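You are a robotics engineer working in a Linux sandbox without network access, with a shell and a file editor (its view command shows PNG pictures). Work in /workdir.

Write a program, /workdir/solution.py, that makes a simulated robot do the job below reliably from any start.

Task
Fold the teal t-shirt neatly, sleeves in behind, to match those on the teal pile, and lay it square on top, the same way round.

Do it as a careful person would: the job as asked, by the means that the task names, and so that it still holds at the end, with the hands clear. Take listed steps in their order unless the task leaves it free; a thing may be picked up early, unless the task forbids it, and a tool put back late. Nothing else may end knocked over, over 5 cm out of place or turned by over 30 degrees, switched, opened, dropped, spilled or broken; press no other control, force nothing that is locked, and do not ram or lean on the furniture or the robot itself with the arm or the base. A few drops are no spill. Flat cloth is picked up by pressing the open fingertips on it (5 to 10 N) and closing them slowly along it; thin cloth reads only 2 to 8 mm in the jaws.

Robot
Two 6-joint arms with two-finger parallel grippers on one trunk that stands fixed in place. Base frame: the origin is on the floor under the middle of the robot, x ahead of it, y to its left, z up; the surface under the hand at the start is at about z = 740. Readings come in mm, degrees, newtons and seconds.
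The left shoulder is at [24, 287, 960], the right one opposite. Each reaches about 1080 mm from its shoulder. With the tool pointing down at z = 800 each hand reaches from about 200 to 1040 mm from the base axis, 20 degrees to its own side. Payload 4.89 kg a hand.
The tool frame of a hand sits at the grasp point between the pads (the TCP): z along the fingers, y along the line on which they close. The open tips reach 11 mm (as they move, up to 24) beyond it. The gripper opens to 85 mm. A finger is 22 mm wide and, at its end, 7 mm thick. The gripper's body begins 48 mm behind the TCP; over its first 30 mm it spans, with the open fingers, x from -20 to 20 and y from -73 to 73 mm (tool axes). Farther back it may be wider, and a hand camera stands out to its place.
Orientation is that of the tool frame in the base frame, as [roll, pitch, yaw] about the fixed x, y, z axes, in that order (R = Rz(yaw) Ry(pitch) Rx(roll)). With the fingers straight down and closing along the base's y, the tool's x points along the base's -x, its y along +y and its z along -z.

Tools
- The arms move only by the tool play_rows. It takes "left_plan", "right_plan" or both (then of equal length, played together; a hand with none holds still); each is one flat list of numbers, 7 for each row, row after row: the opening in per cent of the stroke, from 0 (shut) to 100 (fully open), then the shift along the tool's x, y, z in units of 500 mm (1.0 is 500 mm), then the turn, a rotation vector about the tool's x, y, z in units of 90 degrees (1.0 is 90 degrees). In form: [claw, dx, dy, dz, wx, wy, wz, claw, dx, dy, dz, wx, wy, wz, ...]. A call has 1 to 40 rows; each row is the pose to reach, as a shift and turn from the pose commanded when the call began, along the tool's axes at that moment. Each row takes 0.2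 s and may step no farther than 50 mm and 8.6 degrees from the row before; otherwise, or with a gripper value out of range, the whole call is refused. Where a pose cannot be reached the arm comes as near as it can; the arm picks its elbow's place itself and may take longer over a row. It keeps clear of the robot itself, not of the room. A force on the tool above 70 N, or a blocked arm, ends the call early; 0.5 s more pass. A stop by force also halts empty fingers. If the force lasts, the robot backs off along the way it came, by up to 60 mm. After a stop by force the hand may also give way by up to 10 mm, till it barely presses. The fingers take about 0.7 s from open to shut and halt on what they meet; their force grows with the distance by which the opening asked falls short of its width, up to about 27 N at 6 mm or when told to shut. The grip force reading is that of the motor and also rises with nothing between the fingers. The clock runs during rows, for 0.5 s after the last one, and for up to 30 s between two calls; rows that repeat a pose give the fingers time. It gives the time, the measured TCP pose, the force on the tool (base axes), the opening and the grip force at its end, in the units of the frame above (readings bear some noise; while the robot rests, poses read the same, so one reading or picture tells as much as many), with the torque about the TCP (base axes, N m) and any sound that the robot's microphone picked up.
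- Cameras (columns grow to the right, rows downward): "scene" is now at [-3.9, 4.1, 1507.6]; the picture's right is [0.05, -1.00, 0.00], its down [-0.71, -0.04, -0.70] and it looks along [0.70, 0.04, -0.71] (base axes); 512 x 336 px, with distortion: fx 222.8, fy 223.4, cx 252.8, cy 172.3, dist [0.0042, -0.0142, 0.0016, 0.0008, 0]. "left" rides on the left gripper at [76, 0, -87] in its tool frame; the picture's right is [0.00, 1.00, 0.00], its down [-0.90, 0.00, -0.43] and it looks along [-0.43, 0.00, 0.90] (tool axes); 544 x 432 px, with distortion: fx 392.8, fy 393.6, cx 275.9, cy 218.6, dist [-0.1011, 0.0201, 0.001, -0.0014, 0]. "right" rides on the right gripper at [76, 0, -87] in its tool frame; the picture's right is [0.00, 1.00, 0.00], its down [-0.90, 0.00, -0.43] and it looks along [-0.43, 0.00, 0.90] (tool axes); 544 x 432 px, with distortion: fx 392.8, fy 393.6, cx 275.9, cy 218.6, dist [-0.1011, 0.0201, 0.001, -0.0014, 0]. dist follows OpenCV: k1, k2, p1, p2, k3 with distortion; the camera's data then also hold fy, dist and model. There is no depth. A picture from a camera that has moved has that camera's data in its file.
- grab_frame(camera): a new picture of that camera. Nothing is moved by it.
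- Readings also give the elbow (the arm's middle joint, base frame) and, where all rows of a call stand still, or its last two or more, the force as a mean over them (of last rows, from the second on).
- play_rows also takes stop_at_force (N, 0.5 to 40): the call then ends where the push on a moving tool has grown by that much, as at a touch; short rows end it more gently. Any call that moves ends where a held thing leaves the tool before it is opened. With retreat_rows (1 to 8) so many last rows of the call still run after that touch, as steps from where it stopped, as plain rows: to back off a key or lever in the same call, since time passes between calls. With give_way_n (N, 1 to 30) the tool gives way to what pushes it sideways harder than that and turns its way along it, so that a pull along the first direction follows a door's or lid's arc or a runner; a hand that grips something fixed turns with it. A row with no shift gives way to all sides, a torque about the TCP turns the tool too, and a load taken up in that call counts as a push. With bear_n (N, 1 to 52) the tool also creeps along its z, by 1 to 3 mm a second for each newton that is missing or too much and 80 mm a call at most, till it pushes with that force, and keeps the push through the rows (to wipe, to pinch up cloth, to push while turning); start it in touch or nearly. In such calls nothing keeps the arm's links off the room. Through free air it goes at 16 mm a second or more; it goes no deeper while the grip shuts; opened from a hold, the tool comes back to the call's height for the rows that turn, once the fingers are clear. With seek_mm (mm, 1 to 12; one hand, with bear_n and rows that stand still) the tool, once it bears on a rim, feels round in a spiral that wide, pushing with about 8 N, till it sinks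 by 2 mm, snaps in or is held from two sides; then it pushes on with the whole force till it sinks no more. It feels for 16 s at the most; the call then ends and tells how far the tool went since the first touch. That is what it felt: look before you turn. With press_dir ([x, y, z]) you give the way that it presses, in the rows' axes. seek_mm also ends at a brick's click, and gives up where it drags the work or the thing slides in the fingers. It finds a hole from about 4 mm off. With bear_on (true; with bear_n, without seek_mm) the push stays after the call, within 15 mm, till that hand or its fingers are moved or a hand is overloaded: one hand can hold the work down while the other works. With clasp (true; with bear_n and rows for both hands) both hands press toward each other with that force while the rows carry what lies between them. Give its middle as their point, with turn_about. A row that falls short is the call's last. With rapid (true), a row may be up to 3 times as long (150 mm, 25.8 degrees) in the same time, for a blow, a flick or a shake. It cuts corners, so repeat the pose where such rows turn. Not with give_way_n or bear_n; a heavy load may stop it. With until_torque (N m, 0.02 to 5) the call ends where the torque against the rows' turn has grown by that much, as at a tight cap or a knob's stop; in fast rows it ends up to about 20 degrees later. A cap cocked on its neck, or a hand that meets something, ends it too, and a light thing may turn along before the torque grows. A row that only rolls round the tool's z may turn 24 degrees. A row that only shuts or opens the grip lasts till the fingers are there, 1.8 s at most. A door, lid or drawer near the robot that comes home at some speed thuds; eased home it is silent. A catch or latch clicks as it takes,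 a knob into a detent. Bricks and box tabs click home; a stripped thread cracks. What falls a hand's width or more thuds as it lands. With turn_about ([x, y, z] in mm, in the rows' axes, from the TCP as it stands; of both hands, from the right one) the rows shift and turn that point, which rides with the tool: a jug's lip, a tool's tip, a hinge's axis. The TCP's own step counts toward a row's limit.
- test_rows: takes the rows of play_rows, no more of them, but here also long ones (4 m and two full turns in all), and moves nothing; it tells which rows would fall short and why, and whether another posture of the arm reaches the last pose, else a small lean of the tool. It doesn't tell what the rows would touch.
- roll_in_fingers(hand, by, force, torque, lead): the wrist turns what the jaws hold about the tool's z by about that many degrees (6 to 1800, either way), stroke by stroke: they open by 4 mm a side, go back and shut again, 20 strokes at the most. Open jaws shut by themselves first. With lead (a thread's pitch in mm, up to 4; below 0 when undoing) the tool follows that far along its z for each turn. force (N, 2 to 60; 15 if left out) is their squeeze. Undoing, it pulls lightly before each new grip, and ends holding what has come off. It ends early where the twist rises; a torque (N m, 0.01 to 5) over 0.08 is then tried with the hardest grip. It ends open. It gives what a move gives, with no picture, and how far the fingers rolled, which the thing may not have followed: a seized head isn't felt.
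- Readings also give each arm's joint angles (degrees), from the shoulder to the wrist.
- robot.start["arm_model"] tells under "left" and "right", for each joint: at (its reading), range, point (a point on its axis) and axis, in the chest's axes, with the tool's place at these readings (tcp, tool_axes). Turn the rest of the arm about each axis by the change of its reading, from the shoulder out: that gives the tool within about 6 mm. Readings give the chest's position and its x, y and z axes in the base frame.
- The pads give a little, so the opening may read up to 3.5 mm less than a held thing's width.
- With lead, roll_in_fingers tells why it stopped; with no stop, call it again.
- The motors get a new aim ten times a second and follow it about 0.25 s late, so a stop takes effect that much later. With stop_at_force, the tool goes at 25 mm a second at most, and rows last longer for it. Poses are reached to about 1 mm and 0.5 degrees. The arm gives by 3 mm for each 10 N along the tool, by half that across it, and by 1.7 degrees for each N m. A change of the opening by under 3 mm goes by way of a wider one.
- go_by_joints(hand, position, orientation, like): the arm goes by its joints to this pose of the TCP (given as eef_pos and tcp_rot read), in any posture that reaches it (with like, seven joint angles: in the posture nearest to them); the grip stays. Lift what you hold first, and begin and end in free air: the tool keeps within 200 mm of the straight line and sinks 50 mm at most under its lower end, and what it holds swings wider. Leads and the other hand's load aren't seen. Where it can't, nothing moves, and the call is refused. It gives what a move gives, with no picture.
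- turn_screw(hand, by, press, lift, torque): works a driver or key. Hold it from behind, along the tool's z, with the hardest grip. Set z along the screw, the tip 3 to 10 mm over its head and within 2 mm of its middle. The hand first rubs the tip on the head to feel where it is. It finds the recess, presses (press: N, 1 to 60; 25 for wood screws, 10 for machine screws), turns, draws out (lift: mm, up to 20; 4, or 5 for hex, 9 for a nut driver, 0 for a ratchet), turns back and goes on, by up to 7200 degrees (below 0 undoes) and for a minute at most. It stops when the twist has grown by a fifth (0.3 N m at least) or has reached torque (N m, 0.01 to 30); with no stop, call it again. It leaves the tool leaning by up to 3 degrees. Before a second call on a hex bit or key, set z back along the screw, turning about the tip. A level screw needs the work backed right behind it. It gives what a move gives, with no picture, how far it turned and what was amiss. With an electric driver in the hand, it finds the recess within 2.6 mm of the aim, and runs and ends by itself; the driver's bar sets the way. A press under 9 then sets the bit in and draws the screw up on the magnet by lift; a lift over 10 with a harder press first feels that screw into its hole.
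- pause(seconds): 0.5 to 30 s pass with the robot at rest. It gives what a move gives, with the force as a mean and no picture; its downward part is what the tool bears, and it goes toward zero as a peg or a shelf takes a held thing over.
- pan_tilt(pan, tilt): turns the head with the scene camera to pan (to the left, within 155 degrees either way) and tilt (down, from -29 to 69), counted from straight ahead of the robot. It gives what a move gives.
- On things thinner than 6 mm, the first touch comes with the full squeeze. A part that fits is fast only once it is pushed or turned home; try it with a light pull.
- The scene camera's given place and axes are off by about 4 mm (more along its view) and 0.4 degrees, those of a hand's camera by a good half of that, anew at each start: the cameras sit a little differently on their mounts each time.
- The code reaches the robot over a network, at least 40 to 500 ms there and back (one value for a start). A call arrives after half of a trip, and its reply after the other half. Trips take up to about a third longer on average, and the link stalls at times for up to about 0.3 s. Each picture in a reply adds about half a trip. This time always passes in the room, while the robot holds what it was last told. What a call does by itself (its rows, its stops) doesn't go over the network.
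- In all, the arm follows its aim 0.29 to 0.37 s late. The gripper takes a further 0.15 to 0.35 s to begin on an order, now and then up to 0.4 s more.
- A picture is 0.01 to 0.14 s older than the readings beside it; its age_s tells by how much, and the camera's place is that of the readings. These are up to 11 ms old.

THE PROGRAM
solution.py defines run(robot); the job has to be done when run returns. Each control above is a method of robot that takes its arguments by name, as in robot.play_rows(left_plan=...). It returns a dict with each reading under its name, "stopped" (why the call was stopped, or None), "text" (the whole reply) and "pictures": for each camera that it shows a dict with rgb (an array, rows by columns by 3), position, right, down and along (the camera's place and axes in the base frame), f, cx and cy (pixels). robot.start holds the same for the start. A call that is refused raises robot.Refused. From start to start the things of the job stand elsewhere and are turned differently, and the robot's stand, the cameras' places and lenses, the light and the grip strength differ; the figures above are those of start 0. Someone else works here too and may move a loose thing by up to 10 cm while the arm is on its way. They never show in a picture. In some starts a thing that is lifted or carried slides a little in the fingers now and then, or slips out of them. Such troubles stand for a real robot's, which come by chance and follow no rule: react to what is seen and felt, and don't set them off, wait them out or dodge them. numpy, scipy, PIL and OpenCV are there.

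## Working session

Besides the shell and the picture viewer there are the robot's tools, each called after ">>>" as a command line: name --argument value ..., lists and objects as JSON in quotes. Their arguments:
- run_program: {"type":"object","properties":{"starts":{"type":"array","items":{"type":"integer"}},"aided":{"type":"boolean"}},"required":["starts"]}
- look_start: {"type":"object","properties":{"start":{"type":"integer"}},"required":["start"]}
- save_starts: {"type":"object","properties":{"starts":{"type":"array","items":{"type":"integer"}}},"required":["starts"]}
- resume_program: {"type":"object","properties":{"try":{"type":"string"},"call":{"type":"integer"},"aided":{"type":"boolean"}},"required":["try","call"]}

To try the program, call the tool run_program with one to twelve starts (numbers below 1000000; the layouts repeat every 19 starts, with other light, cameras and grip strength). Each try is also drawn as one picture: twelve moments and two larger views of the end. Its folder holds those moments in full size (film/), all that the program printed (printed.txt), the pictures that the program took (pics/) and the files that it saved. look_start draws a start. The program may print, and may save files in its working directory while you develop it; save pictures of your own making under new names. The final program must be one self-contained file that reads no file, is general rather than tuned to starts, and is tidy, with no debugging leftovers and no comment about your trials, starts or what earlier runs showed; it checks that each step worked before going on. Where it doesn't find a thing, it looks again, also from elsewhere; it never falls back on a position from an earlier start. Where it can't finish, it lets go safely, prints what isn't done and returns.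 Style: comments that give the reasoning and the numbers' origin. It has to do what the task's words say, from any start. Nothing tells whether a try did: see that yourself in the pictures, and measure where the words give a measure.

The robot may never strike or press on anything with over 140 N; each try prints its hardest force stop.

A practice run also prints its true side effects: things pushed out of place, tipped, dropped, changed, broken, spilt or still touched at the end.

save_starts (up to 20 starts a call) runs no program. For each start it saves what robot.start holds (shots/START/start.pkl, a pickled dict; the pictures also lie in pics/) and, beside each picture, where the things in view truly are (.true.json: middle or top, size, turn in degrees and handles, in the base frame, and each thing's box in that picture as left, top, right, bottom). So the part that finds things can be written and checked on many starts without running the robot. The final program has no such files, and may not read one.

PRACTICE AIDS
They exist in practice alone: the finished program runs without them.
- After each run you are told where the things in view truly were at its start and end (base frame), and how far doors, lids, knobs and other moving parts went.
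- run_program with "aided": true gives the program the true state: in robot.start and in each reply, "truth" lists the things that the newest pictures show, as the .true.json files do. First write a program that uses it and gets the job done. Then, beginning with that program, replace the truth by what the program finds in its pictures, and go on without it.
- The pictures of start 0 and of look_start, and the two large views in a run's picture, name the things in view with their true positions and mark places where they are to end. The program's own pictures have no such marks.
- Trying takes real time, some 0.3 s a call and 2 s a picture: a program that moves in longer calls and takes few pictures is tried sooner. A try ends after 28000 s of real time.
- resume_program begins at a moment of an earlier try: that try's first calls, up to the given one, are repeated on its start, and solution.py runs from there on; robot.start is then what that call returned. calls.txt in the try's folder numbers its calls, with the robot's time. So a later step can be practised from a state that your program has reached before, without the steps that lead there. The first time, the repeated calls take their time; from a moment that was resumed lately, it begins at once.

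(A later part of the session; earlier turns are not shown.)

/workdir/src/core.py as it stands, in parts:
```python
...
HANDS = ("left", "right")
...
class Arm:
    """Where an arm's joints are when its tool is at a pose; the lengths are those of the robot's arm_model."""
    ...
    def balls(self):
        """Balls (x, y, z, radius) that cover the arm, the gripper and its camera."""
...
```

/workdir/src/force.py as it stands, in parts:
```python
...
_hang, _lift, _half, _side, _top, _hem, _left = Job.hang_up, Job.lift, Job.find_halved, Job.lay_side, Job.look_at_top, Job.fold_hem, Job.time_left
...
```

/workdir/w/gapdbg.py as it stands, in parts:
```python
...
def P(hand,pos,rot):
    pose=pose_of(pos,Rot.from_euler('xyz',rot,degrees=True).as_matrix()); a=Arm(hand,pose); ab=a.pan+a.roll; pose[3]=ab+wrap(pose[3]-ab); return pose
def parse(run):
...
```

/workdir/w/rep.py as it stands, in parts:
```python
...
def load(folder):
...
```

```bash
cd /workdir; cat > w/gapstat.py <<'E'
import sys; sys.path.insert(0,'/workdir/w')
from gapdbg import *
names=['upper','elbow','fore','w1','w2','w3','body','fing','cam']
def parts(hand,pose):
    a=Arm(hand,pose); b=a.balls(); lab=[]; k=0
    # labels from radius order
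    last=None; idx=-1
    rel, side, z, tcp = a.wrist - a.root, a.inward, a.z, a.tcp
    rise = np.arctan2(rel[2], rel @ a.ahead)+np.arccos(np.clip((a.span ** 2 + 425 ** 2 - 392 ** 2) / (2 * 425 * a.span), -1, 1))
    elbow = a.root + 425 * (np.cos(rise) * a.ahead + [0, 0, np.sin(rise)]); bend=a.wrist+134.5*side
    links = [(a.root + 138 * side, elbow + 138 * side), (elbow, elbow + 138 * side),(elbow, a.wrist), (a.wrist - 15 * side, bend),(bend - 15 * a.link, a.centre), (a.centre - 15 * z, tcp - 95 * z),(tcp - 60 * z, tcp - 50 * z), (tcp - 20 * z, tcp),(tcp - 95 * z, tcp + 76 * a.x - 87 * z)]
    for n,(p,q) in zip(names,links):
        c=2+int(np.linalg.norm(q-p)//35); lab+=[f'{n}{i}/{c}' for i in range(c)]
    return b,lab
def near(p):
    (a,la),(b,lb)=(parts(h,p[h]) for h in HANDS)
    D=np.linalg.norm(a[:,None,:3]-b[None,:,:3],axis=2)-a[:,None,3]-b[None,:,3]
    i,j=np.unravel_index(D.argmin(),D.shape); return D[i,j],la[i],lb[j]
rows=[]
for run in sorted(glob.glob('/workdir/runs/0*_start*')):
    try: R=parse(run)
    except Exception as e: continue
    cur={}
    for n,d in R.items():
        for h in HANDS:
            if h+'_eef_pos' in d: cur[h]=P(h,d[h+'_eef_pos'],d[h+'_tcp_rot'])
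        if len(cur)==2 and ('left_eef_pos' in d or 'right_eef_pos' in d):
            g,la,lb=near(cur); bad=any(k in d['text'] for k in('meet the other','near the other'))
            if g<55 or bad: rows.append((round(g),la,lb,run[-11:],n,'MEET' if bad else ''))
import collections
print('\n'.join(map(str,[r for r in rows if r[-1]])))
by=collections.defaultdict(list)
for r in rows:
    if not r[-1]: by[(r[1].rstrip('0123456789/') if r[1][0]!='w' else r[1][:2],r[2].rstrip('0123456789/') if r[2][0]!='w' else r[2][:2])].append(r[0])
for k,v in by.items(): print(k,len(v),sorted(v)[:14])
E
python3 w/gapstat.py; python3 -c "
import pickle;s=pickle.load(open('/workdir/shots/0/start.pkl','rb'));import json;print(json.dumps(s['arm_model']['left'])[:1500])"
```

```text
(-3, 'w33/6', 'w20/5', '015_start61', 45, 'MEET')
(-5, 'w34/6', 'w20/5', '015_start61', 46, 'MEET')
(-4, 'w34/6', 'w20/5', '015_start61', 47, 'MEET')
(-9, 'w34/6', 'w20/5', '015_start61', 48, 'MEET')
(-10, 'w34/6', 'w20/5', '015_start61', 49, 'MEET')
(29, 'elbow4/5', 'w30/6', '015_start66', 103, 'MEET')
(33, 'elbow4/5', 'w30/6', '015_start66', 104, 'MEET')
(33, 'elbow4/5', 'w30/6', '015_start66', 105, 'MEET')
(29, 'elbow4/5', 'w30/6', '015_start66', 106, 'MEET')
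(32, 'elbow4/5', 'w30/6', '015_start66', 107, 'MEET')
('w1', 'w2') 3 [35, 36, 39]
('w2', 'w2') 47 [21, 23, 23, 23, 23, 46, 47, 48, 48, 48, 48, 49, 49, 49]
('elbow', 'w2') 1 [25]
('elbow', 'w3') 2 [38, 39]
('fore', 'w3') 3 [45, 45, 46]
('w3', 'w2') 100 [24, 28, 29, 30, 30, 32, 32, 33, 33, 33, 34, 34, 34, 35]
('w1', 'elbow') 1 [53]
('elbow', 'w1') 2 [53, 53]
{"at": [15.03, 5.91, 0.0, 91.65, 97.56, 89.99, 15.04], "range": [[-170.0, 170.0], [-95.0, 112.0], [0.0, 0.0], [2.0, 164.0], [-66.0, 273.0], [-170.0, 170.0], [-175.0, 175.0]], "point": [[60.0, 420.0, 0.0], [24.2, 286.7, 0.0], [24.2, 286.7, 0.0], [100.4, 401.9, 422.7], [475.7, 301.1, 371.2], [442.8, 178.5, 371.2], [539.4, 152.5, 271.2]], "axis": [[0.0, 0.0, -1.0], [0.2594, 0.9658, 0.0], [0.0, 0.0, 0.0], [0.2594, 0.9658, 0.0], [-0.2594, -0.9658, 0.0], [0.9658, -0.2594, 0.0002], [-0.0001, 0.0003, 1.0]], "slides": [false, false, false, false, false, false, false], "tcp": [539.4, 152.5, 129.2], "tool_axes": [[-1.0, -0.0002, -0.0001], [-0.0002, 1.0, -0.0003], [0.0001, -0.0003, -1.0]]}
```

```bash
cd /workdir; cat w/tops.py; python3 w/tops.py 015 60,62,63,65,70 -1 3 0.9; cat w/sheet2.py
```

```text
import sys,glob,pickle,cv2,numpy as np
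run=sys.argv[1]; ks=sys.argv[2].split(','); idx=[int(i) for i in sys.argv[3].split(',')]; per=int(sys.argv[4]); sc=float(sys.argv[5]) if len(sys.argv)>5 else 1
ims=[]
for k in ks:
    fs=sorted(glob.glob(f'/workdir/runs/{run}_start{k}/d*_over.pkl'))
    for i in idx:
        try: f=fs[i]
        except IndexError: continue
        p=pickle.load(open(f,'rb'))[0]
        im=np.ascontiguousarray(p[0]['rgb'][::-1,::-1,::-1][110:430,115:435]); im=cv2.resize(im,None,fx=sc,fy=sc,interpolation=cv2.INTER_CUBIC); im=cv2.convertScaleAbs(im,alpha=125/im.mean())
        cv2.putText(im,f'{k} {f[-12:-9]}',(2,12),0,.45,(255,255,255),1); ims.append(im)
while len(ims)%per: ims.append(ims[0]*0)
cv2.imwrite(sys.argv[6] if len(sys.argv)>6 else '/workdir/w/a.png',np.vstack([np.hstack(ims[i:i+per]) for i in range(0,len(ims),per)]))
import sys,glob,cv2,numpy as np,re
run=sys.argv[1]; ks=sys.argv[2].split(','); pat=sys.argv[3]; x0,x1,y0,y1=map(int,sys.argv[4].split(',')); per=int(sys.argv[5]); sc=float(sys.argv[6]) if len(sys.argv)>6 else 1
ims=[]
for k in ks:
    for f in sorted(glob.glob(f'/workdir/runs/{run}_start{k}/v*.png')):
        n=f.split('/')[-1]; im=cv2.imread(f)
        if not re.search(pat,n) or im.shape[:2]!=(360,740): continue
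        im=im[int((1350-x1)/2.5):int((1350-x0)/2.5),int((1000-y1)/2.5):int((1000-y0)/2.5)]
        im=cv2.resize(im,None,fx=sc,fy=sc,interpolation=cv2.INTER_CUBIC); im=cv2.convertScaleAbs(im,alpha=125/im[im>0].mean())
        cv2.putText(im,f'{k} {n[1:-4]}',(2,12),0,.45,(255,255,255),1); ims.append(im)
while len(ims)%per: ims.append(ims[0]*0)
cv2.imwrite(sys.argv[7] if len(sys.argv)>7 else '/workdir/w/a.png',np.vstack([np.hstack(ims[i:i+per]) for i in range(0,len(ims),per)]))
```

View /workdir/w/a.png

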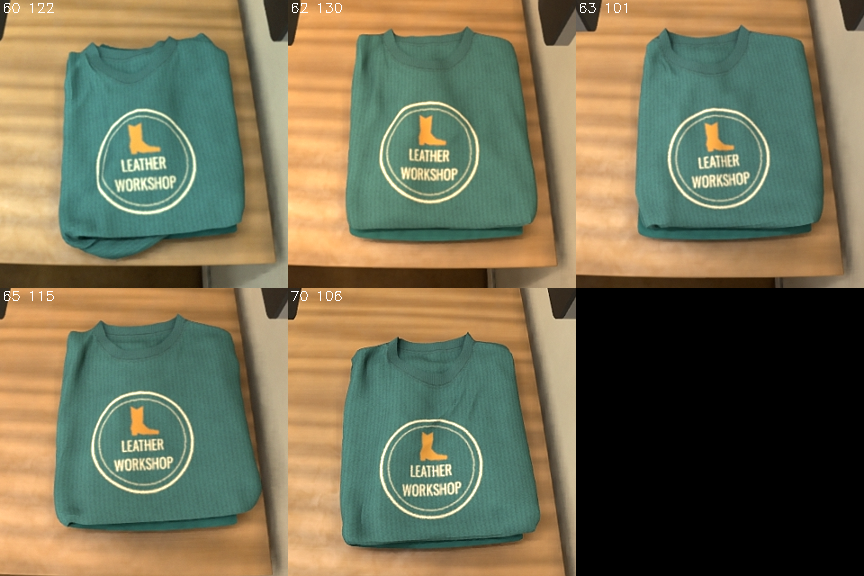

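```bash
cd /workdir; python3 w/sheet2.py 015 64,68,71 "ends|corner|seam|hem|flat|shoulder" 520,1200,-330,720 6 0.62; for k in 64 68 71 66; do echo == $k; grep -E "taut|hang|kind|ring|shape|FORCED|SETBACK|FLAT" runs/015_start$k/log.txt | sed -E 's/\[[0-9]+ t=([0-9]+) r=[0-9]+\]/\1/' | tr '\n' ';' | sed -E 's/; *([0-9]+) +taut/\n\1 taut/g' | tr -s ' '; echo; done
```

```text
== 64
26 stopped: stopped in row 2 (left hand): the force on the tool changed by as much as was asked; the commanded pose now li
26 taut 540;26 hang 352.0 568.0 0.0;26 kind ends toward;62 stopped: stopped in row 2 (left hand): the force on the tool changed by as much as was asked; the commanded pose now li
62 taut 645;62 hang 392.0 584.0 0.0;62 kind corner toward;91 stopped: stopped in row 2 (right hand): the force on the tool changed by as much as was asked; the commanded pose now l
91 taut 449;91 FORCED drop ['left'];94 SETBACK the left hand holds no cloth;135 stopped: stopped in row 2 (left hand): the force on the tool changed by as much as was asked; the commanded pose now li
135 taut 536;135 hang 372.0 336.0 0.17;135 kind seam away;146 ring 0.5;166 stopped: stopped in row 2 (left hand): the force on the tool changed by as much as was asked; the commanded pose now li
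166 taut 661;166 hang 384.0 628.0 0.0;166 kind corner away;196 stopped: stopped in row 1 (right hand): the force on the tool changed by as much as was asked; the commanded pose now l
196 taut 374;196 hang 628.0 332.0 0.29;196 kind hem away;208 ring 0.9;208 shape [653.7 137.5] 180.0 461.0 380.0 143.0 -269.0;231 stopped: stopped in row 3 (left hand): the force on the tool changed by as much as was asked; the commanded pose now li
231 taut 683;231 hang 384.0 468.0 0.32;231 kind corner away;243 ring 0.68;263 stopped: stopped in row 2 (right hand): the force on the tool changed by as much as was asked; the commanded pose now l
263 taut 684;263 hang 392.0 600.0 0.04;263 kind ends away;293 stopped: stopped in row 2 (left hand): the force on the tool changed by as much as was asked; the commanded pose now li
293 taut 693;293 hang 396.0 524.0 0.0;293 kind corner toward;323 stopped: stopped in row 1 (left hand): the force on the tool changed by as much as was asked; the commanded pose now li
323 taut 423;323 hang 644.0 416.0 0.0;323 kind hem away;354 stopped: stopped in row 3 (left hand): the force on the tool changed by as much as was asked; the commanded pose now li
354 taut 560;354 hang 540.0 576.0 0.51;364 ring 1.0;364 shape [901. -22.9] 271.0 659.0 456.0 164.0 -264.0;364 FLAT AGAIN;
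== 68
27 stopped: stopped in row 2 (right hand): the force on the tool changed by as much as was asked; the commanded pose now l
27 taut 538;27 hang 332.0 568.0 0.0;27 kind ends toward;58 stopped: stopped in row 2 (left hand): the force on the tool changed by as much as was asked; the commanded pose now li
58 taut 620;58 hang 380.0 540.0 0.0;58 kind corner toward;90 stopped: stopped in row 2 (right hand): the force on the tool changed by as much as was asked; the commanded pose now l
90 taut 446;90 hang 644.0 428.0 0.54;90 kind hem away;122 stopped: stopped in row 2 (left hand): the force on the tool changed by as much as was asked; the commanded pose now li
122 taut 543;122 hang 596.0 580.0 0.0;133 ring 1.0;133 shape [779. -8.9] 273.0 623.0 391.0 221.0 -195.0;157 FORCED drop ['right'];160 SETBACK the right hand holds no cloth;206 stopped: stopped in row 2 (left hand): the force on the tool changed by as much as was asked; the commanded pose now li
206 taut 451;206 hang 328.0 400.0 0.09;206 kind hem away;240 stopped: stopped in row 3 (left hand): the force on the tool changed by as much as was asked; the commanded pose now li
240 taut 716;240 hang 472.0 448.0 0.04;240 kind ends away;270 stopped: stopped in row 1 (left hand): the force on the tool changed by as much as was asked; the commanded pose now li
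270 taut 465;270 hang 564.0 432.0 0.0;270 kind hem away;303 stopped: stopped in row 2 (left hand): the force on the tool changed by as much as was asked; the commanded pose now li
303 taut 442;303 hang 484.0 420.0 0.57;303 kind seam away;314 ring 1.0;333 stopped: stopped in row 1 (left hand): the force on the tool changed by as much as was asked; the commanded pose now li
333 taut 387;333 hang 492.0 496.0 0.0;333 kind seam away;368 stopped: stopped in row 5 (left hand): the force on the tool changed by as much as was asked; the commanded pose now li
368 taut 753;368 hang 384.0 600.0 0.0;368 kind ends away;401 stopped: stopped in row 1 (left hand): the force on the tool changed by as much as was asked; the commanded pose now li
401 taut 462;401 hang 600.0 412.0 0.55;401 kind hem away;434 stopped: stopped in row 2 (left hand): the force on the tool changed by as much as was asked; the commanded pose now li
434 taut 539;434 hang 588.0 544.0 0.0;447 ring 0.67;447 SETBACK the shirt does not open out;
== 71
28 stopped: stopped in row 2 (left hand): the force on the tool changed by as much as was asked; the commanded pose now li
28 taut 534;28 hang 328.0 576.0 0.0;28 kind ends toward;57 stopped: stopped in row 2 (left hand): the force on the tool changed by as much as was asked; the commanded pose now li
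57 taut 622;57 hang 396.0 556.0 0.01;57 kind corner toward;87 stopped: stopped in row 2 (right hand): the force on the tool changed by as much as was asked; the commanded pose now l
87 taut 458;87 hang 644.0 440.0 0.43;87 kind hem away;115 stopped: stopped in row 2 (left hand): the force on the tool changed by as much as was asked; the commanded pose now li
115 taut 525;115 hang 628.0 572.0 0.0;126 ring 1.0;126 shape [811.2 -4.1] 273.0 612.0 377.0 187.0 -225.0;153 ring 1.0;173 ring 1.0;196 FORCED drop ['left'];199 SETBACK the left hand holds no cloth;257 stopped: stopped in row 2 (left hand): the force on the tool changed by as much as was asked; the commanded pose now li
257 taut 387;257 hang 300.0 360.0 0.36;257 kind ends away;268 ring 1.0;286 stopped: stopped in row 2 (left hand): the force on the tool changed by as much as was asked; the commanded pose now li
286 taut 521;286 hang 436.0 436.0 0.21;286 kind ends away;297 ring 0.69;313 stopped: stopped in row 1 (left hand): the force on the tool changed by as much as was asked; the commanded pose now li
313 taut 407;313 hang 568.0 388.0 0.0;313 kind hem away;342 stopped: stopped in row 3 (left hand): the force on the tool changed by as much as was asked; the commanded pose now li
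342 taut 538;342 hang 476.0 424.0 0.23;342 kind seam away;352 ring 0.38;369 stopped: stopped in row 2 (left hand): the force on the tool changed by as much as was asked; the commanded pose now li
369 taut 451;369 hang 544.0 412.0 0.0;369 kind hem away;401 stopped: stopped in row 3 (right hand): the force on the tool changed by as much as was asked; the commanded pose now l
401 taut 692;401 hang 312.0 444.0 0.0;401 kind ends away;411 SETBACK the shirt does not open out;
== 66
24 stopped: stopped in row 2 (left hand): the force on the tool changed by as much as was asked; the commanded pose now li
24 taut 532;24 hang 344.0 584.0 0.0;24 kind ends toward;54 stopped: stopped in row 2 (left hand): the force on the tool changed by as much as was asked; the commanded pose now li
54 taut 614;54 hang 392.0 536.0 0.0;54 kind corner toward;83 stopped: stopped in row 2 (right hand): the force on the tool changed by as much as was asked; the commanded pose now l
83 taut 430;83 hang 644.0 432.0 0.46;83 kind hem away;112 stopped: stopped in row 2 (left hand): the force on the tool changed by as much as was asked; the commanded pose now li
112 taut 529;112 FORCED drop ['right'];116 SETBACK the right hand holds no cloth;157 stopped: stopped in row 2 (right hand): the force on the tool changed by as much as was asked; the commanded pose now l
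157 taut 526;157 hang 416.0 324.0 0.35;157 kind hem away;168 ring 0.69;185 stopped: stopped in row 1 (right hand): the force on the tool changed by as much as was asked; the commanded pose now l
185 taut 528;185 hang 436.0 424.0 0.49;185 kind hem away;197 ring 0.94;217 stopped: stopped in row 2 (left hand): the force on the tool changed by as much as was asked; the commanded pose now li
217 taut 554;217 hang 484.0 436.0 0.47;217 kind seam away;228 ring 0.61;247 stopped: stopped in row 2 (left hand): the force on the tool changed by as much as was asked; the commanded pose now li
247 taut 608;247 hang 468.0 620.0 0.0;247 kind seam away;278 stopped: stopped in row 3 (left hand): the force on the tool changed by as much as was asked; the commanded pose now li
278 taut 775;278 hang 344.0 512.0 0.0;278 kind corner away;294 SETBACK the left hand fell short;
```

View /workdir/w/a.png

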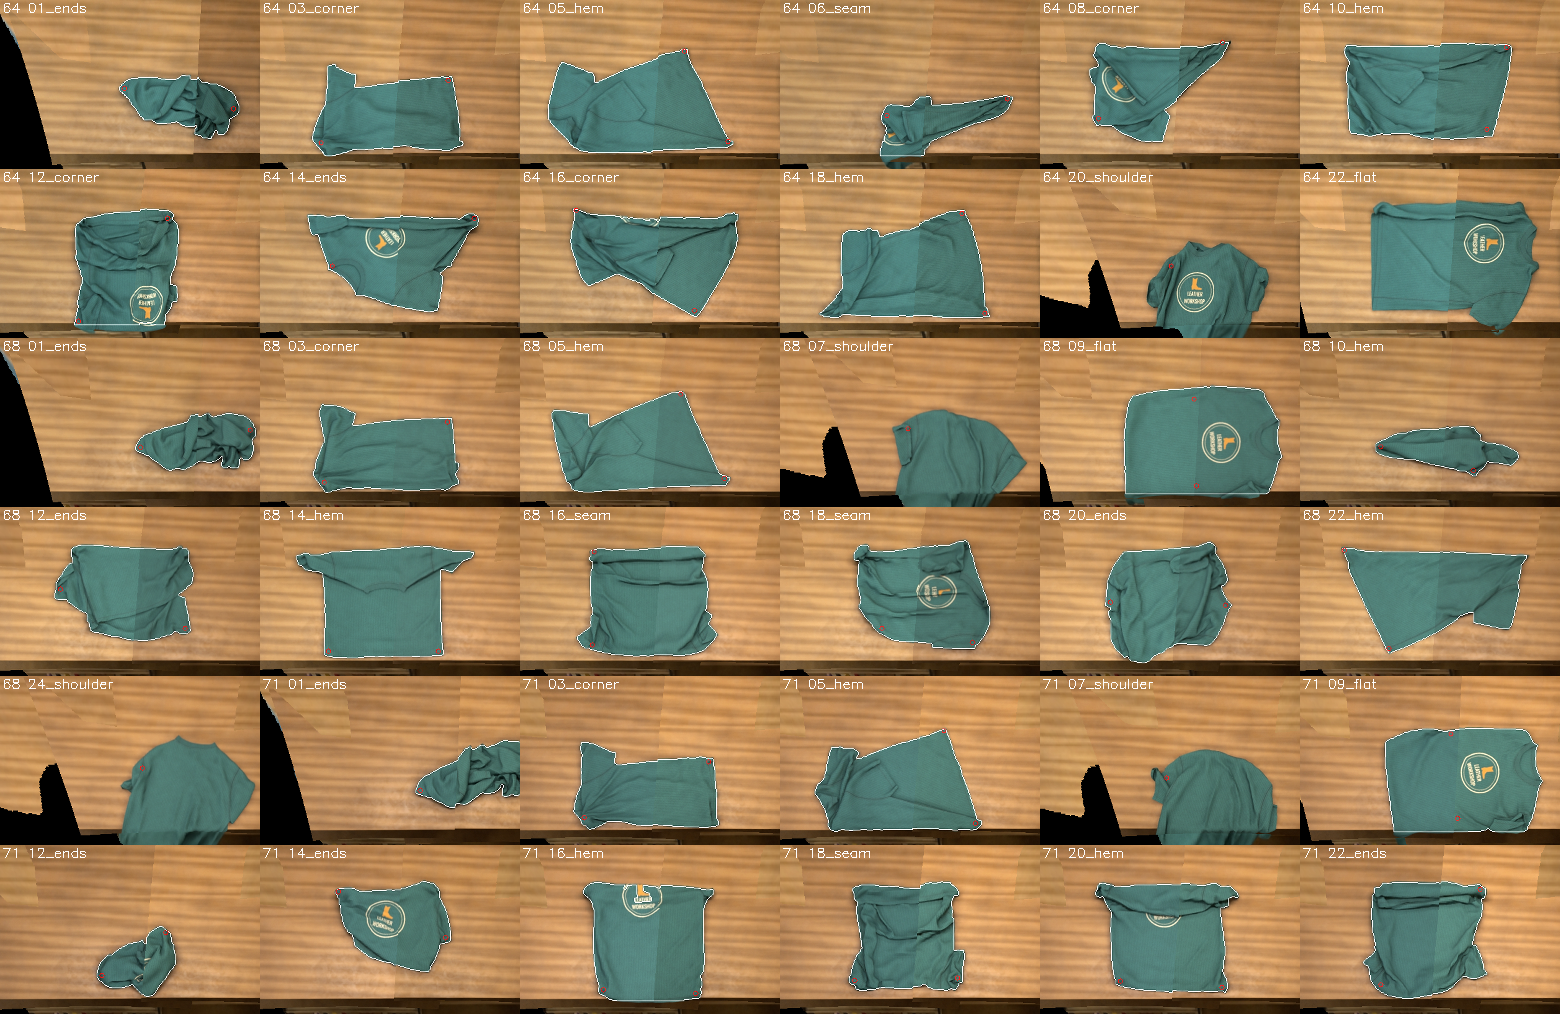

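```bash
cd /workdir; python3 - <<'E'
import cv2,glob,numpy as np,re
ims=[]
for k in (64,66,68,71):
    log=[l for l in open(f'runs/015_start{k}/log.txt') if ' hang ' in l]
    for f,l in zip(sorted(glob.glob(f'runs/015_start{k}/v*_hang.png')),log):
        im=cv2.imread(f); im=cv2.resize(im,None,fx=.78,fy=.78); im=cv2.convertScaleAbs(im,alpha=125/im.mean())
        cv2.putText(im,f'{k} {f[-11:-9]} '+l.split('hang')[1].strip().replace('.0 ',' '),(2,170),0,.4,(255,255,255),1); ims.append(im)
per=8
while len(ims)%per: ims.append(ims[0]*0)
cv2.imwrite('w/a.png',np.vstack([np.hstack(ims[i:i+per]) for i in range(0,len(ims),per)]))
E
```

```text
(no output)
```

View /workdir/w/a.png

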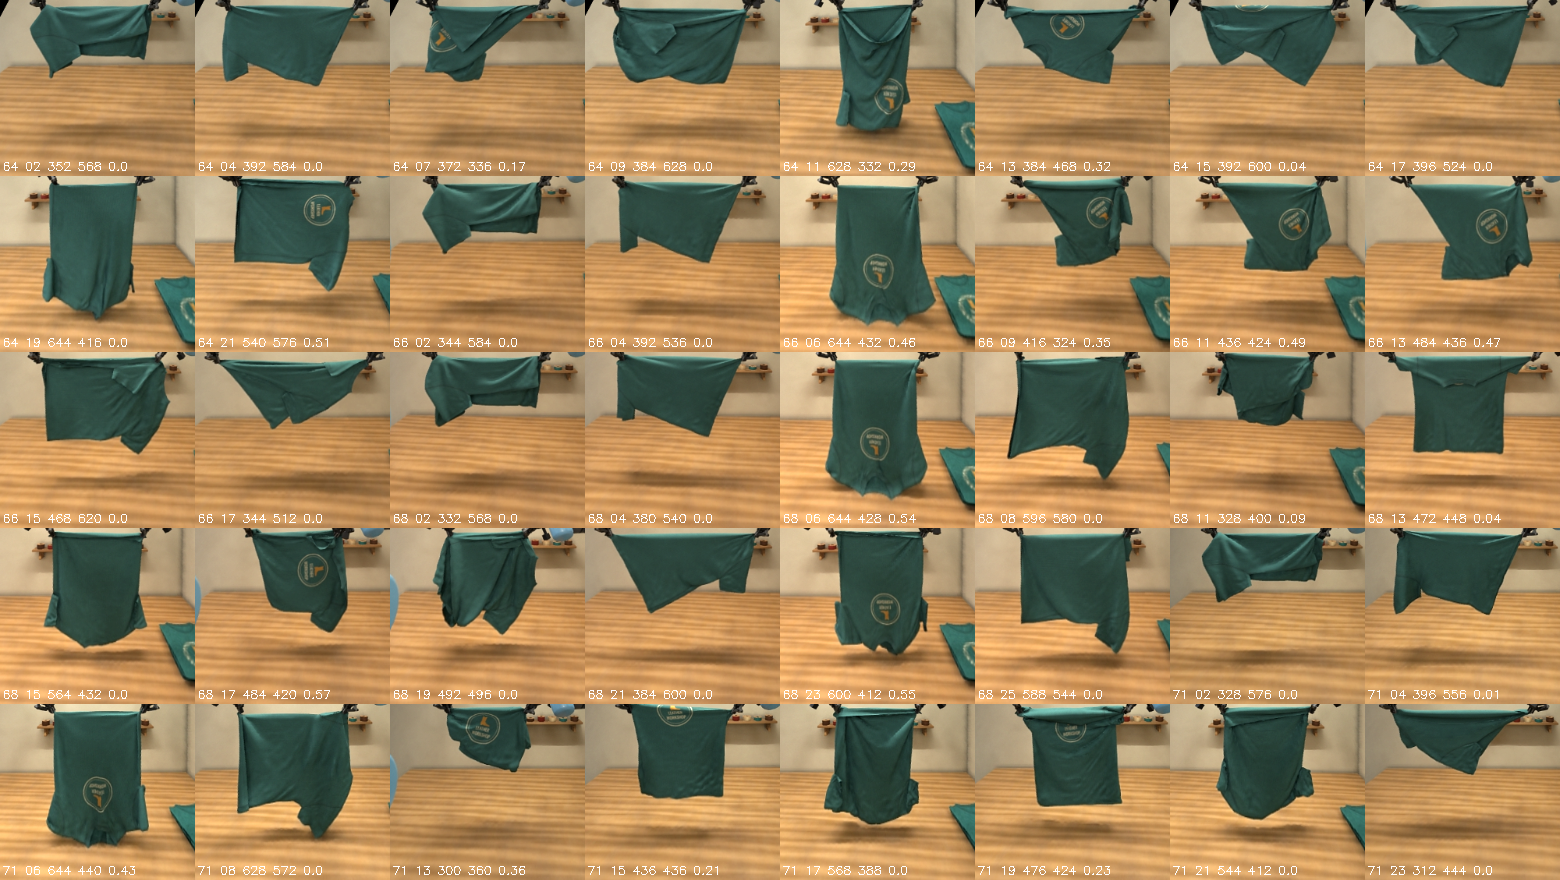

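```bash
cd /workdir; python3 w/sheet2.py 015 60,62 "flat|half|side|top" 520,1130,-480,520 4 0.98; for k in 60 62; do grep -E "shape|half|shut|thin|top|again|let go" runs/015_start$k/log.txt | tail -16 | cut -c1-200; done; cat runs/015_start60/printed.txt
```

```text
[70 t=192 r=3143] stopped: stopped in row 2 (right hand): the force on the tool changed by as much as was asked; the commanded pose now l
[72 t=198 r=3256]   let go [(array([1020.1,  375.6,  773.8]), 3.4, 27.1), (array([1018.3, -173.4,  775. ]), 4.5, 16.2)]
[76 t=203 r=3298] shape [797.8 -22.3] 270.0 649.0 434.0 225.0 -228.0
[78 t=213 r=3368]   shut [(array([990.3,  87.1, 750.1]), 6.6, 7.2), (array([618.7,  73.3, 746.7]), 6.1, 5.1)]
[79 t=215 r=3404]   again [('left', 3.6, 26.4), ('right', 3.6, 26.4)]
[81 t=226 r=3621]   let go [(array([630.2, 412.8, 769.1]), 3.2, 26.6), (array([632.5,  36.3, 767.1]), 3.2, 26.9)]
[86 t=232 r=3659] half [706.  222.7] -0.0 105.0 238.0 3.0 476.0
[97 t=253 r=3699] half [706.2 222.5] -1.0 105.0 238.0 2.0 474.0
[99 t=263 r=3811]   shut [(array([626.4,  91.2, 749.1]), 3.1, 8.4), (array([885.5,  85.4, 752.7]), 7.6, 10.9)]
[100 t=264 r=3851]   again [('left', 2.2, 26.8), ('right', 5.2, 27.1)]
[102 t=272 r=4010]   let go [(array([ 654.3, -367.4,  807.5]), 2.2, 27.3), (array([ 916.2, -363.8,  807.4]), 4.9, 26.6)]
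[105 t=279 r=4050]   top [-68.6 -28.3] {'left': 9300, 'right': 0, 'end': 0}
[107 t=288 r=4179]   shut [(array([ 641.6, -114.2,  787.6]), 5.8, 4.4), (array([ 898.1, -111.8,  787.8]), 6.4, 6.6)]
[108 t=290 r=4230]   again [('left', 3.9, 26.6), ('right', 4.5, 17.1)]
[110 t=297 r=4383]   let go [(array([638.8, -98.1, 808. ]), 3.9, 27.4), (array([901.2, -94.4, 804.9]), 4.5, 16.3)]
[113 t=303 r=4440]   top [-61.6   7.9] {'left': 0, 'right': 0, 'end': 0}
[78 t=210 r=3500] stopped: stopped in row 2 (left hand): the force on the tool changed by as much as was asked; the commanded pose now li
[80 t=216 r=3608]   let go [(array([1021.7,  420.8,  777.5]), 3.2, 39.9), (array([1017.1, -175.9,  774.1]), 3.6, 40.3)]
[84 t=222 r=3647] shape [841.6 -17. ] 273.0 653.0 422.0 213.0 -236.0
[86 t=231 r=3740]   shut [(array([1022.8,   98.2,  751. ]), 5.8, 6.8), (array([661.6,  72.8, 747.4]), 4.5, 5.7)]
[87 t=232 r=3775]   again [('left', 3.5, 39.7), ('right', 3.1, 39.9)]
[89 t=243 r=3976]   let go [(array([632.7, 409.4, 767.5]), 3.3, 40.2), (array([631.9,  42.1, 769. ]), 3.1, 39.8)]
[94 t=249 r=4008] half [712.7 224.8] 1.0 108.0 235.0 2.0 461.0
[105 t=268 r=4041] half [712.  225.8] 1.0 107.0 238.0 2.0 463.0
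[107 t=277 r=4135]   shut [(array([635.5,  89.9, 750.4]), 4.3, 10.8), (array([894.4,  94.4, 750.8]), 4.7, 39.8)]
[108 t=279 r=4173]   again [('left', 4.1, 40.1)]
[110 t=287 r=4345]   let go [(array([ 649.6, -368.4,  808.6]), 3.5, 39.9), (array([ 911.3, -368.2,  807.6]), 4.4, 39.6)]
[113 t=293 r=4380]   top [-52.4 -25.3] {'left': 11575, 'right': 0, 'end': 0}
[115 t=302 r=4606]   shut [(array([ 650.9, -110.3,  787.1]), 3.4, 39.2), (array([ 902.1, -117.9,  787.7]), 6.7, 11.2)]
[116 t=303 r=4687]   again [('right', 4.8, 24.1)]
[118 t=310 r=4969]   let go [(array([646.6, -98.2, 806.9]), 3.4, 39.7), (array([905. , -97.3, 809.8]), 4.5, 39.3)]
[121 t=315 r=5042]   top [-44.2  13.1] {'left': 0, 'right': 0, 'end': 0}
Starting over: the left hand holds no cloth.
```

View /workdir/w/a.png

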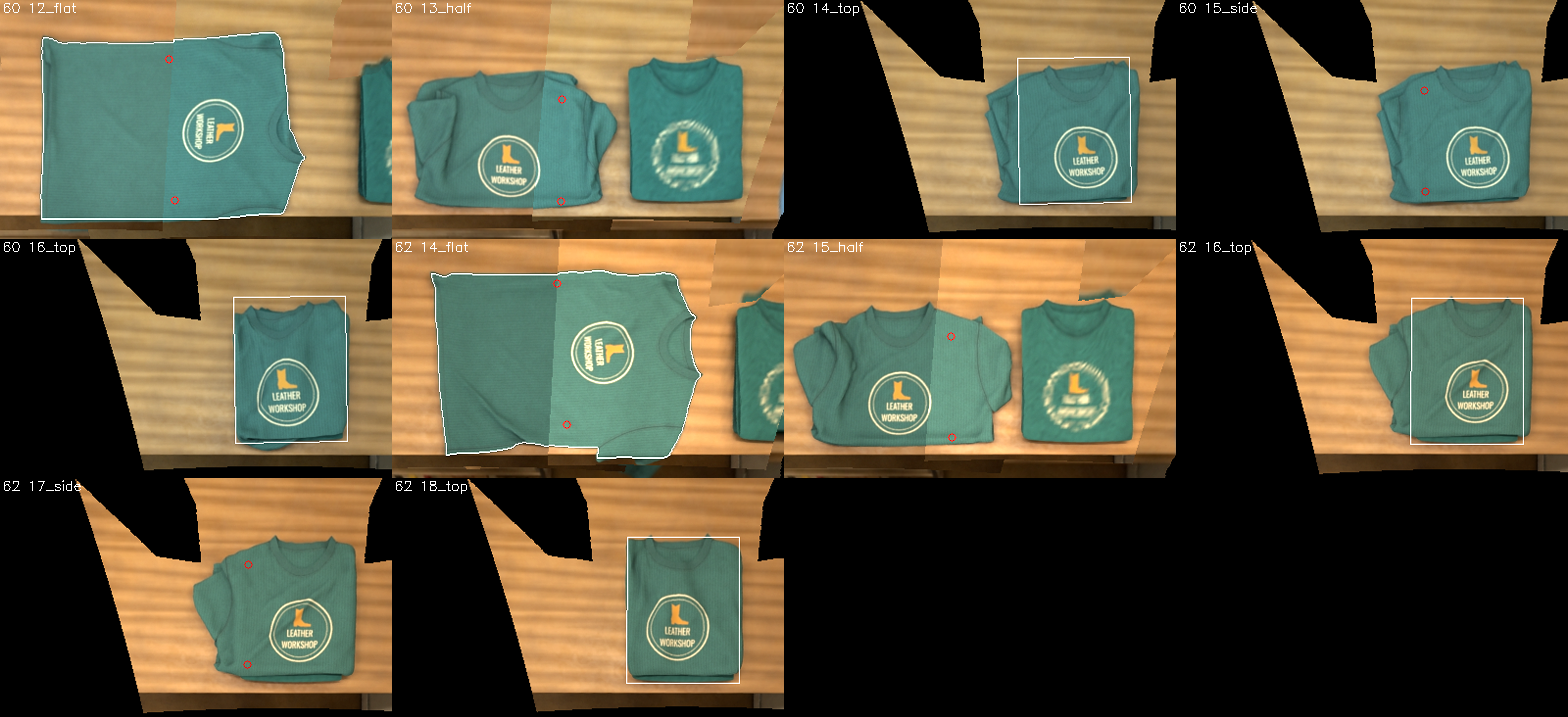

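```bash
cd /workdir; for d in runs/01[345]_start*; do echo -n "${d:5} "; grep -E "  top|half \[" $d/log.txt | tail -3 | sed -E 's/\[[0-9]+ t=[0-9]+ r=[0-9]+\]//' | tr -d "'{}" | tr '\n' '|' | tr -s ' '; echo; done | cut -c1-220
```

```text
013_start36  top 0.5 1.0 [-58.1 -6.8] left: np.float64(9368.75), right: np.float64(0.0), ends: np.float64(0.0)| top 0.47 1.0 [-52. 8.] left: np.float64(0.0), right: np.float64(0.0), ends: np.float64(0.0)|
013_start37  top 0.39 1.0 [-63.2 -17.6] left: np.float64(9912.5), right: np.float64(0.0), ends: np.float64(0.0)| top 0.37 1.0 [-59.4 -1.7] left: np.float64(0.0), right: np.float64(0.0), ends: np.float64(0.0)| top 0.4 1.0
013_start38 
013_start39  top 0.28 1.0 [-59. -2.] left: np.float64(18593.75), right: np.float64(0.0), ends: np.float64(0.0)| top 0.27 1.0 [-57.8 13. ] left: np.float64(131.25), right: np.float64(0.0), ends: np.float64(0.0)| top 0.28 
013_start40  top 0.61 1.0 [-61.6 -6.2] left: np.float64(16337.5), right: np.float64(0.0), ends: np.float64(0.0)| top 0.62 1.0 [-51. 13.3] left: np.float64(0.0), right: np.float64(0.0), ends: np.float64(0.0)| top 0.63 1.0
013_start41 
013_start42 
013_start43  top 0.58 1.0 [-56.1 -7.5] left: np.float64(18850.0), right: np.float64(0.0), ends: np.float64(0.0)| top 0.55 1.0 [-46.8 -2.7] left: np.float64(0.0), right: np.float64(0.0), ends: np.float64(0.0)|
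013_start44  top 0.55 1.0 [-64.6 -15.4] left: np.float64(21081.25), right: np.float64(0.0), ends: np.float64(0.0)| top 0.47 1.0 [-58.9 6.2] left: np.float64(0.0), right: np.float64(0.0), ends: np.float64(0.0)| top 0.48 1
013_start45  top 0.6 1.0 [-63.8 -10. ] left: np.float64(18731.25), right: np.float64(0.0), ends: np.float64(0.0)| top 0.52 1.0 [-57.2 5.6] left: np.float64(0.0), right: np.float64(0.0), ends: np.float64(0.0)| top 0.53 1.
013_start46  top 0.57 1.0 [-60. -5.8] left: np.float64(19718.75), right: np.float64(0.0), ends: np.float64(0.0)| top 0.54 1.0 [-49.9 0.5] left: np.float64(0.0), right: np.float64(0.0), ends: np.float64(0.0)| top 0.55 1.0
013_start47  top 0.58 1.0 [-53.3 -17.7] left: np.float64(15912.5), right: np.float64(0.0), ends: np.float64(0.0)| top 0.57 1.0 [-47.5 5.6] left: np.float64(0.0), right: np.float64(0.0), ends: np.float64(0.0)| top 0.59 1.
014_start48  half [731.5 202.6] -2.0 119.0 244.0 3.0 444.0| top [-70.5 -15. ] left: 5462, right: 0, end: 0| top [-66.9 5.2] left: 0, right: 0, end: 0|
014_start49  half [716.6 229.6] -2.0 107.0 242.0 3.0 471.0| top [-77.2 -29.8] left: 7250, right: 0, end: 0| top [-79.2 10.8] left: 0, right: 0, end: 0|
014_start50  half [709.5 211.7] 1.0 95.0 248.0 4.0 419.0| half [709.4 212.5] 1.0 96.0 248.0 5.0 422.0|
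014_start51  half [713.6 216.6] -0.0 109.0 243.0 1.0 446.0| top [-64.4 -15.9] left: 8193, right: 0, end: 0| top [-61.9 7.1] left: 0, right: 0, end: 0|
014_start52  half [708.7 223.5] -1.0 101.0 243.0 2.0 466.0| top [-63.6 -31.9] left: 9775, right: 0, end: 0| top [-56.2 9.6] left: 0, right: 0, end: 0|
014_start53  half [708.1 217.5] 2.0 104.0 241.0 4.0 451.0| top [-61.2 -32. ] left: 6543, right: 0, end: 0| top [-55.2 3.6] left: 0, right: 0, end: 0|
014_start54  half [718.5 217.4] 1.0 114.0 244.0 4.0 473.0| top [-54.3 -20.1] left: 18987, right: 0, end: 0| top [-51.4 5.6] left: 0, right: 0, end: 0|
014_start55  half [712.3 223.9] -0.0 107.0 234.0 2.0 474.0| top [-61.7 -29.9] left: 3700, right: 0, end: 0| top [-55.6 8.9] left: 0, right: 0, end: 0|
014_start56 
014_start57  half [719.2 209.7] 1.0 109.0 237.0 2.0 467.0| top [-57.8 -12.4] left: 20412, right: 0, end: 0| top [-50.6 15.2] left: 0, right: 0, end: 0|
014_start58 
014_start59  half [711. 222.] 2.0 104.0 242.0 4.0 463.0| top [-63.9 -31.5] left: 16762, right: 0, end: 0| top [-58.8 13. ] left: 0, right: 0, end: 0|
015_start60  half [706.2 222.5] -1.0 105.0 238.0 2.0 474.0| top [-68.6 -28.3] left: 9300, right: 0, end: 0| top [-61.6 7.9] left: 0, right: 0, end: 0|
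015_start61 
015_start62  half [712. 225.8] 1.0 107.0 238.0 2.0 463.0| top [-52.4 -25.3] left: 11575, right: 0, end: 0| top [-44.2 13.1] left: 0, right: 0, end: 0|
015_start63  half [709.2 222. ] -0.0 104.0 240.0 3.0 468.0| top [-61.1 -31. ] left: 7375, right: 0, end: 0| top [-55.7 11.1] left: 0, right: 0, end: 0|
015_start64 
015_start65  half [720.3 216.1] 3.0 113.0 228.0 4.0 459.0| top [-50.5 -29.1] left: 17468, right: 0, end: 0| top [-46.8 13.3] left: 0, right: 0, end: 0|
015_start66 
015_start67 
015_start68 
015_start69  half [719.3 224.6] 3.0 111.0 227.0 3.0 396.0| top [-61.4 -25.8] left: 0, right: 0, end: 0| top [-59.9 4.5] left: 0, right: 0, end: 0|
015_start70  half [712.6 210. ] 1.0 106.0 244.0 4.0 465.0| top [-64.3 -30.4] left: 5593, right: 0, end: 0| top [-63. 8.9] left: 0, right: 0, end: 0|
015_start71  half [711.6 221.3] 2.0 107.0 241.0 5.0 449.0| half [711.2 221.8] 2.0 107.0 241.0 4.0 449.0|
```

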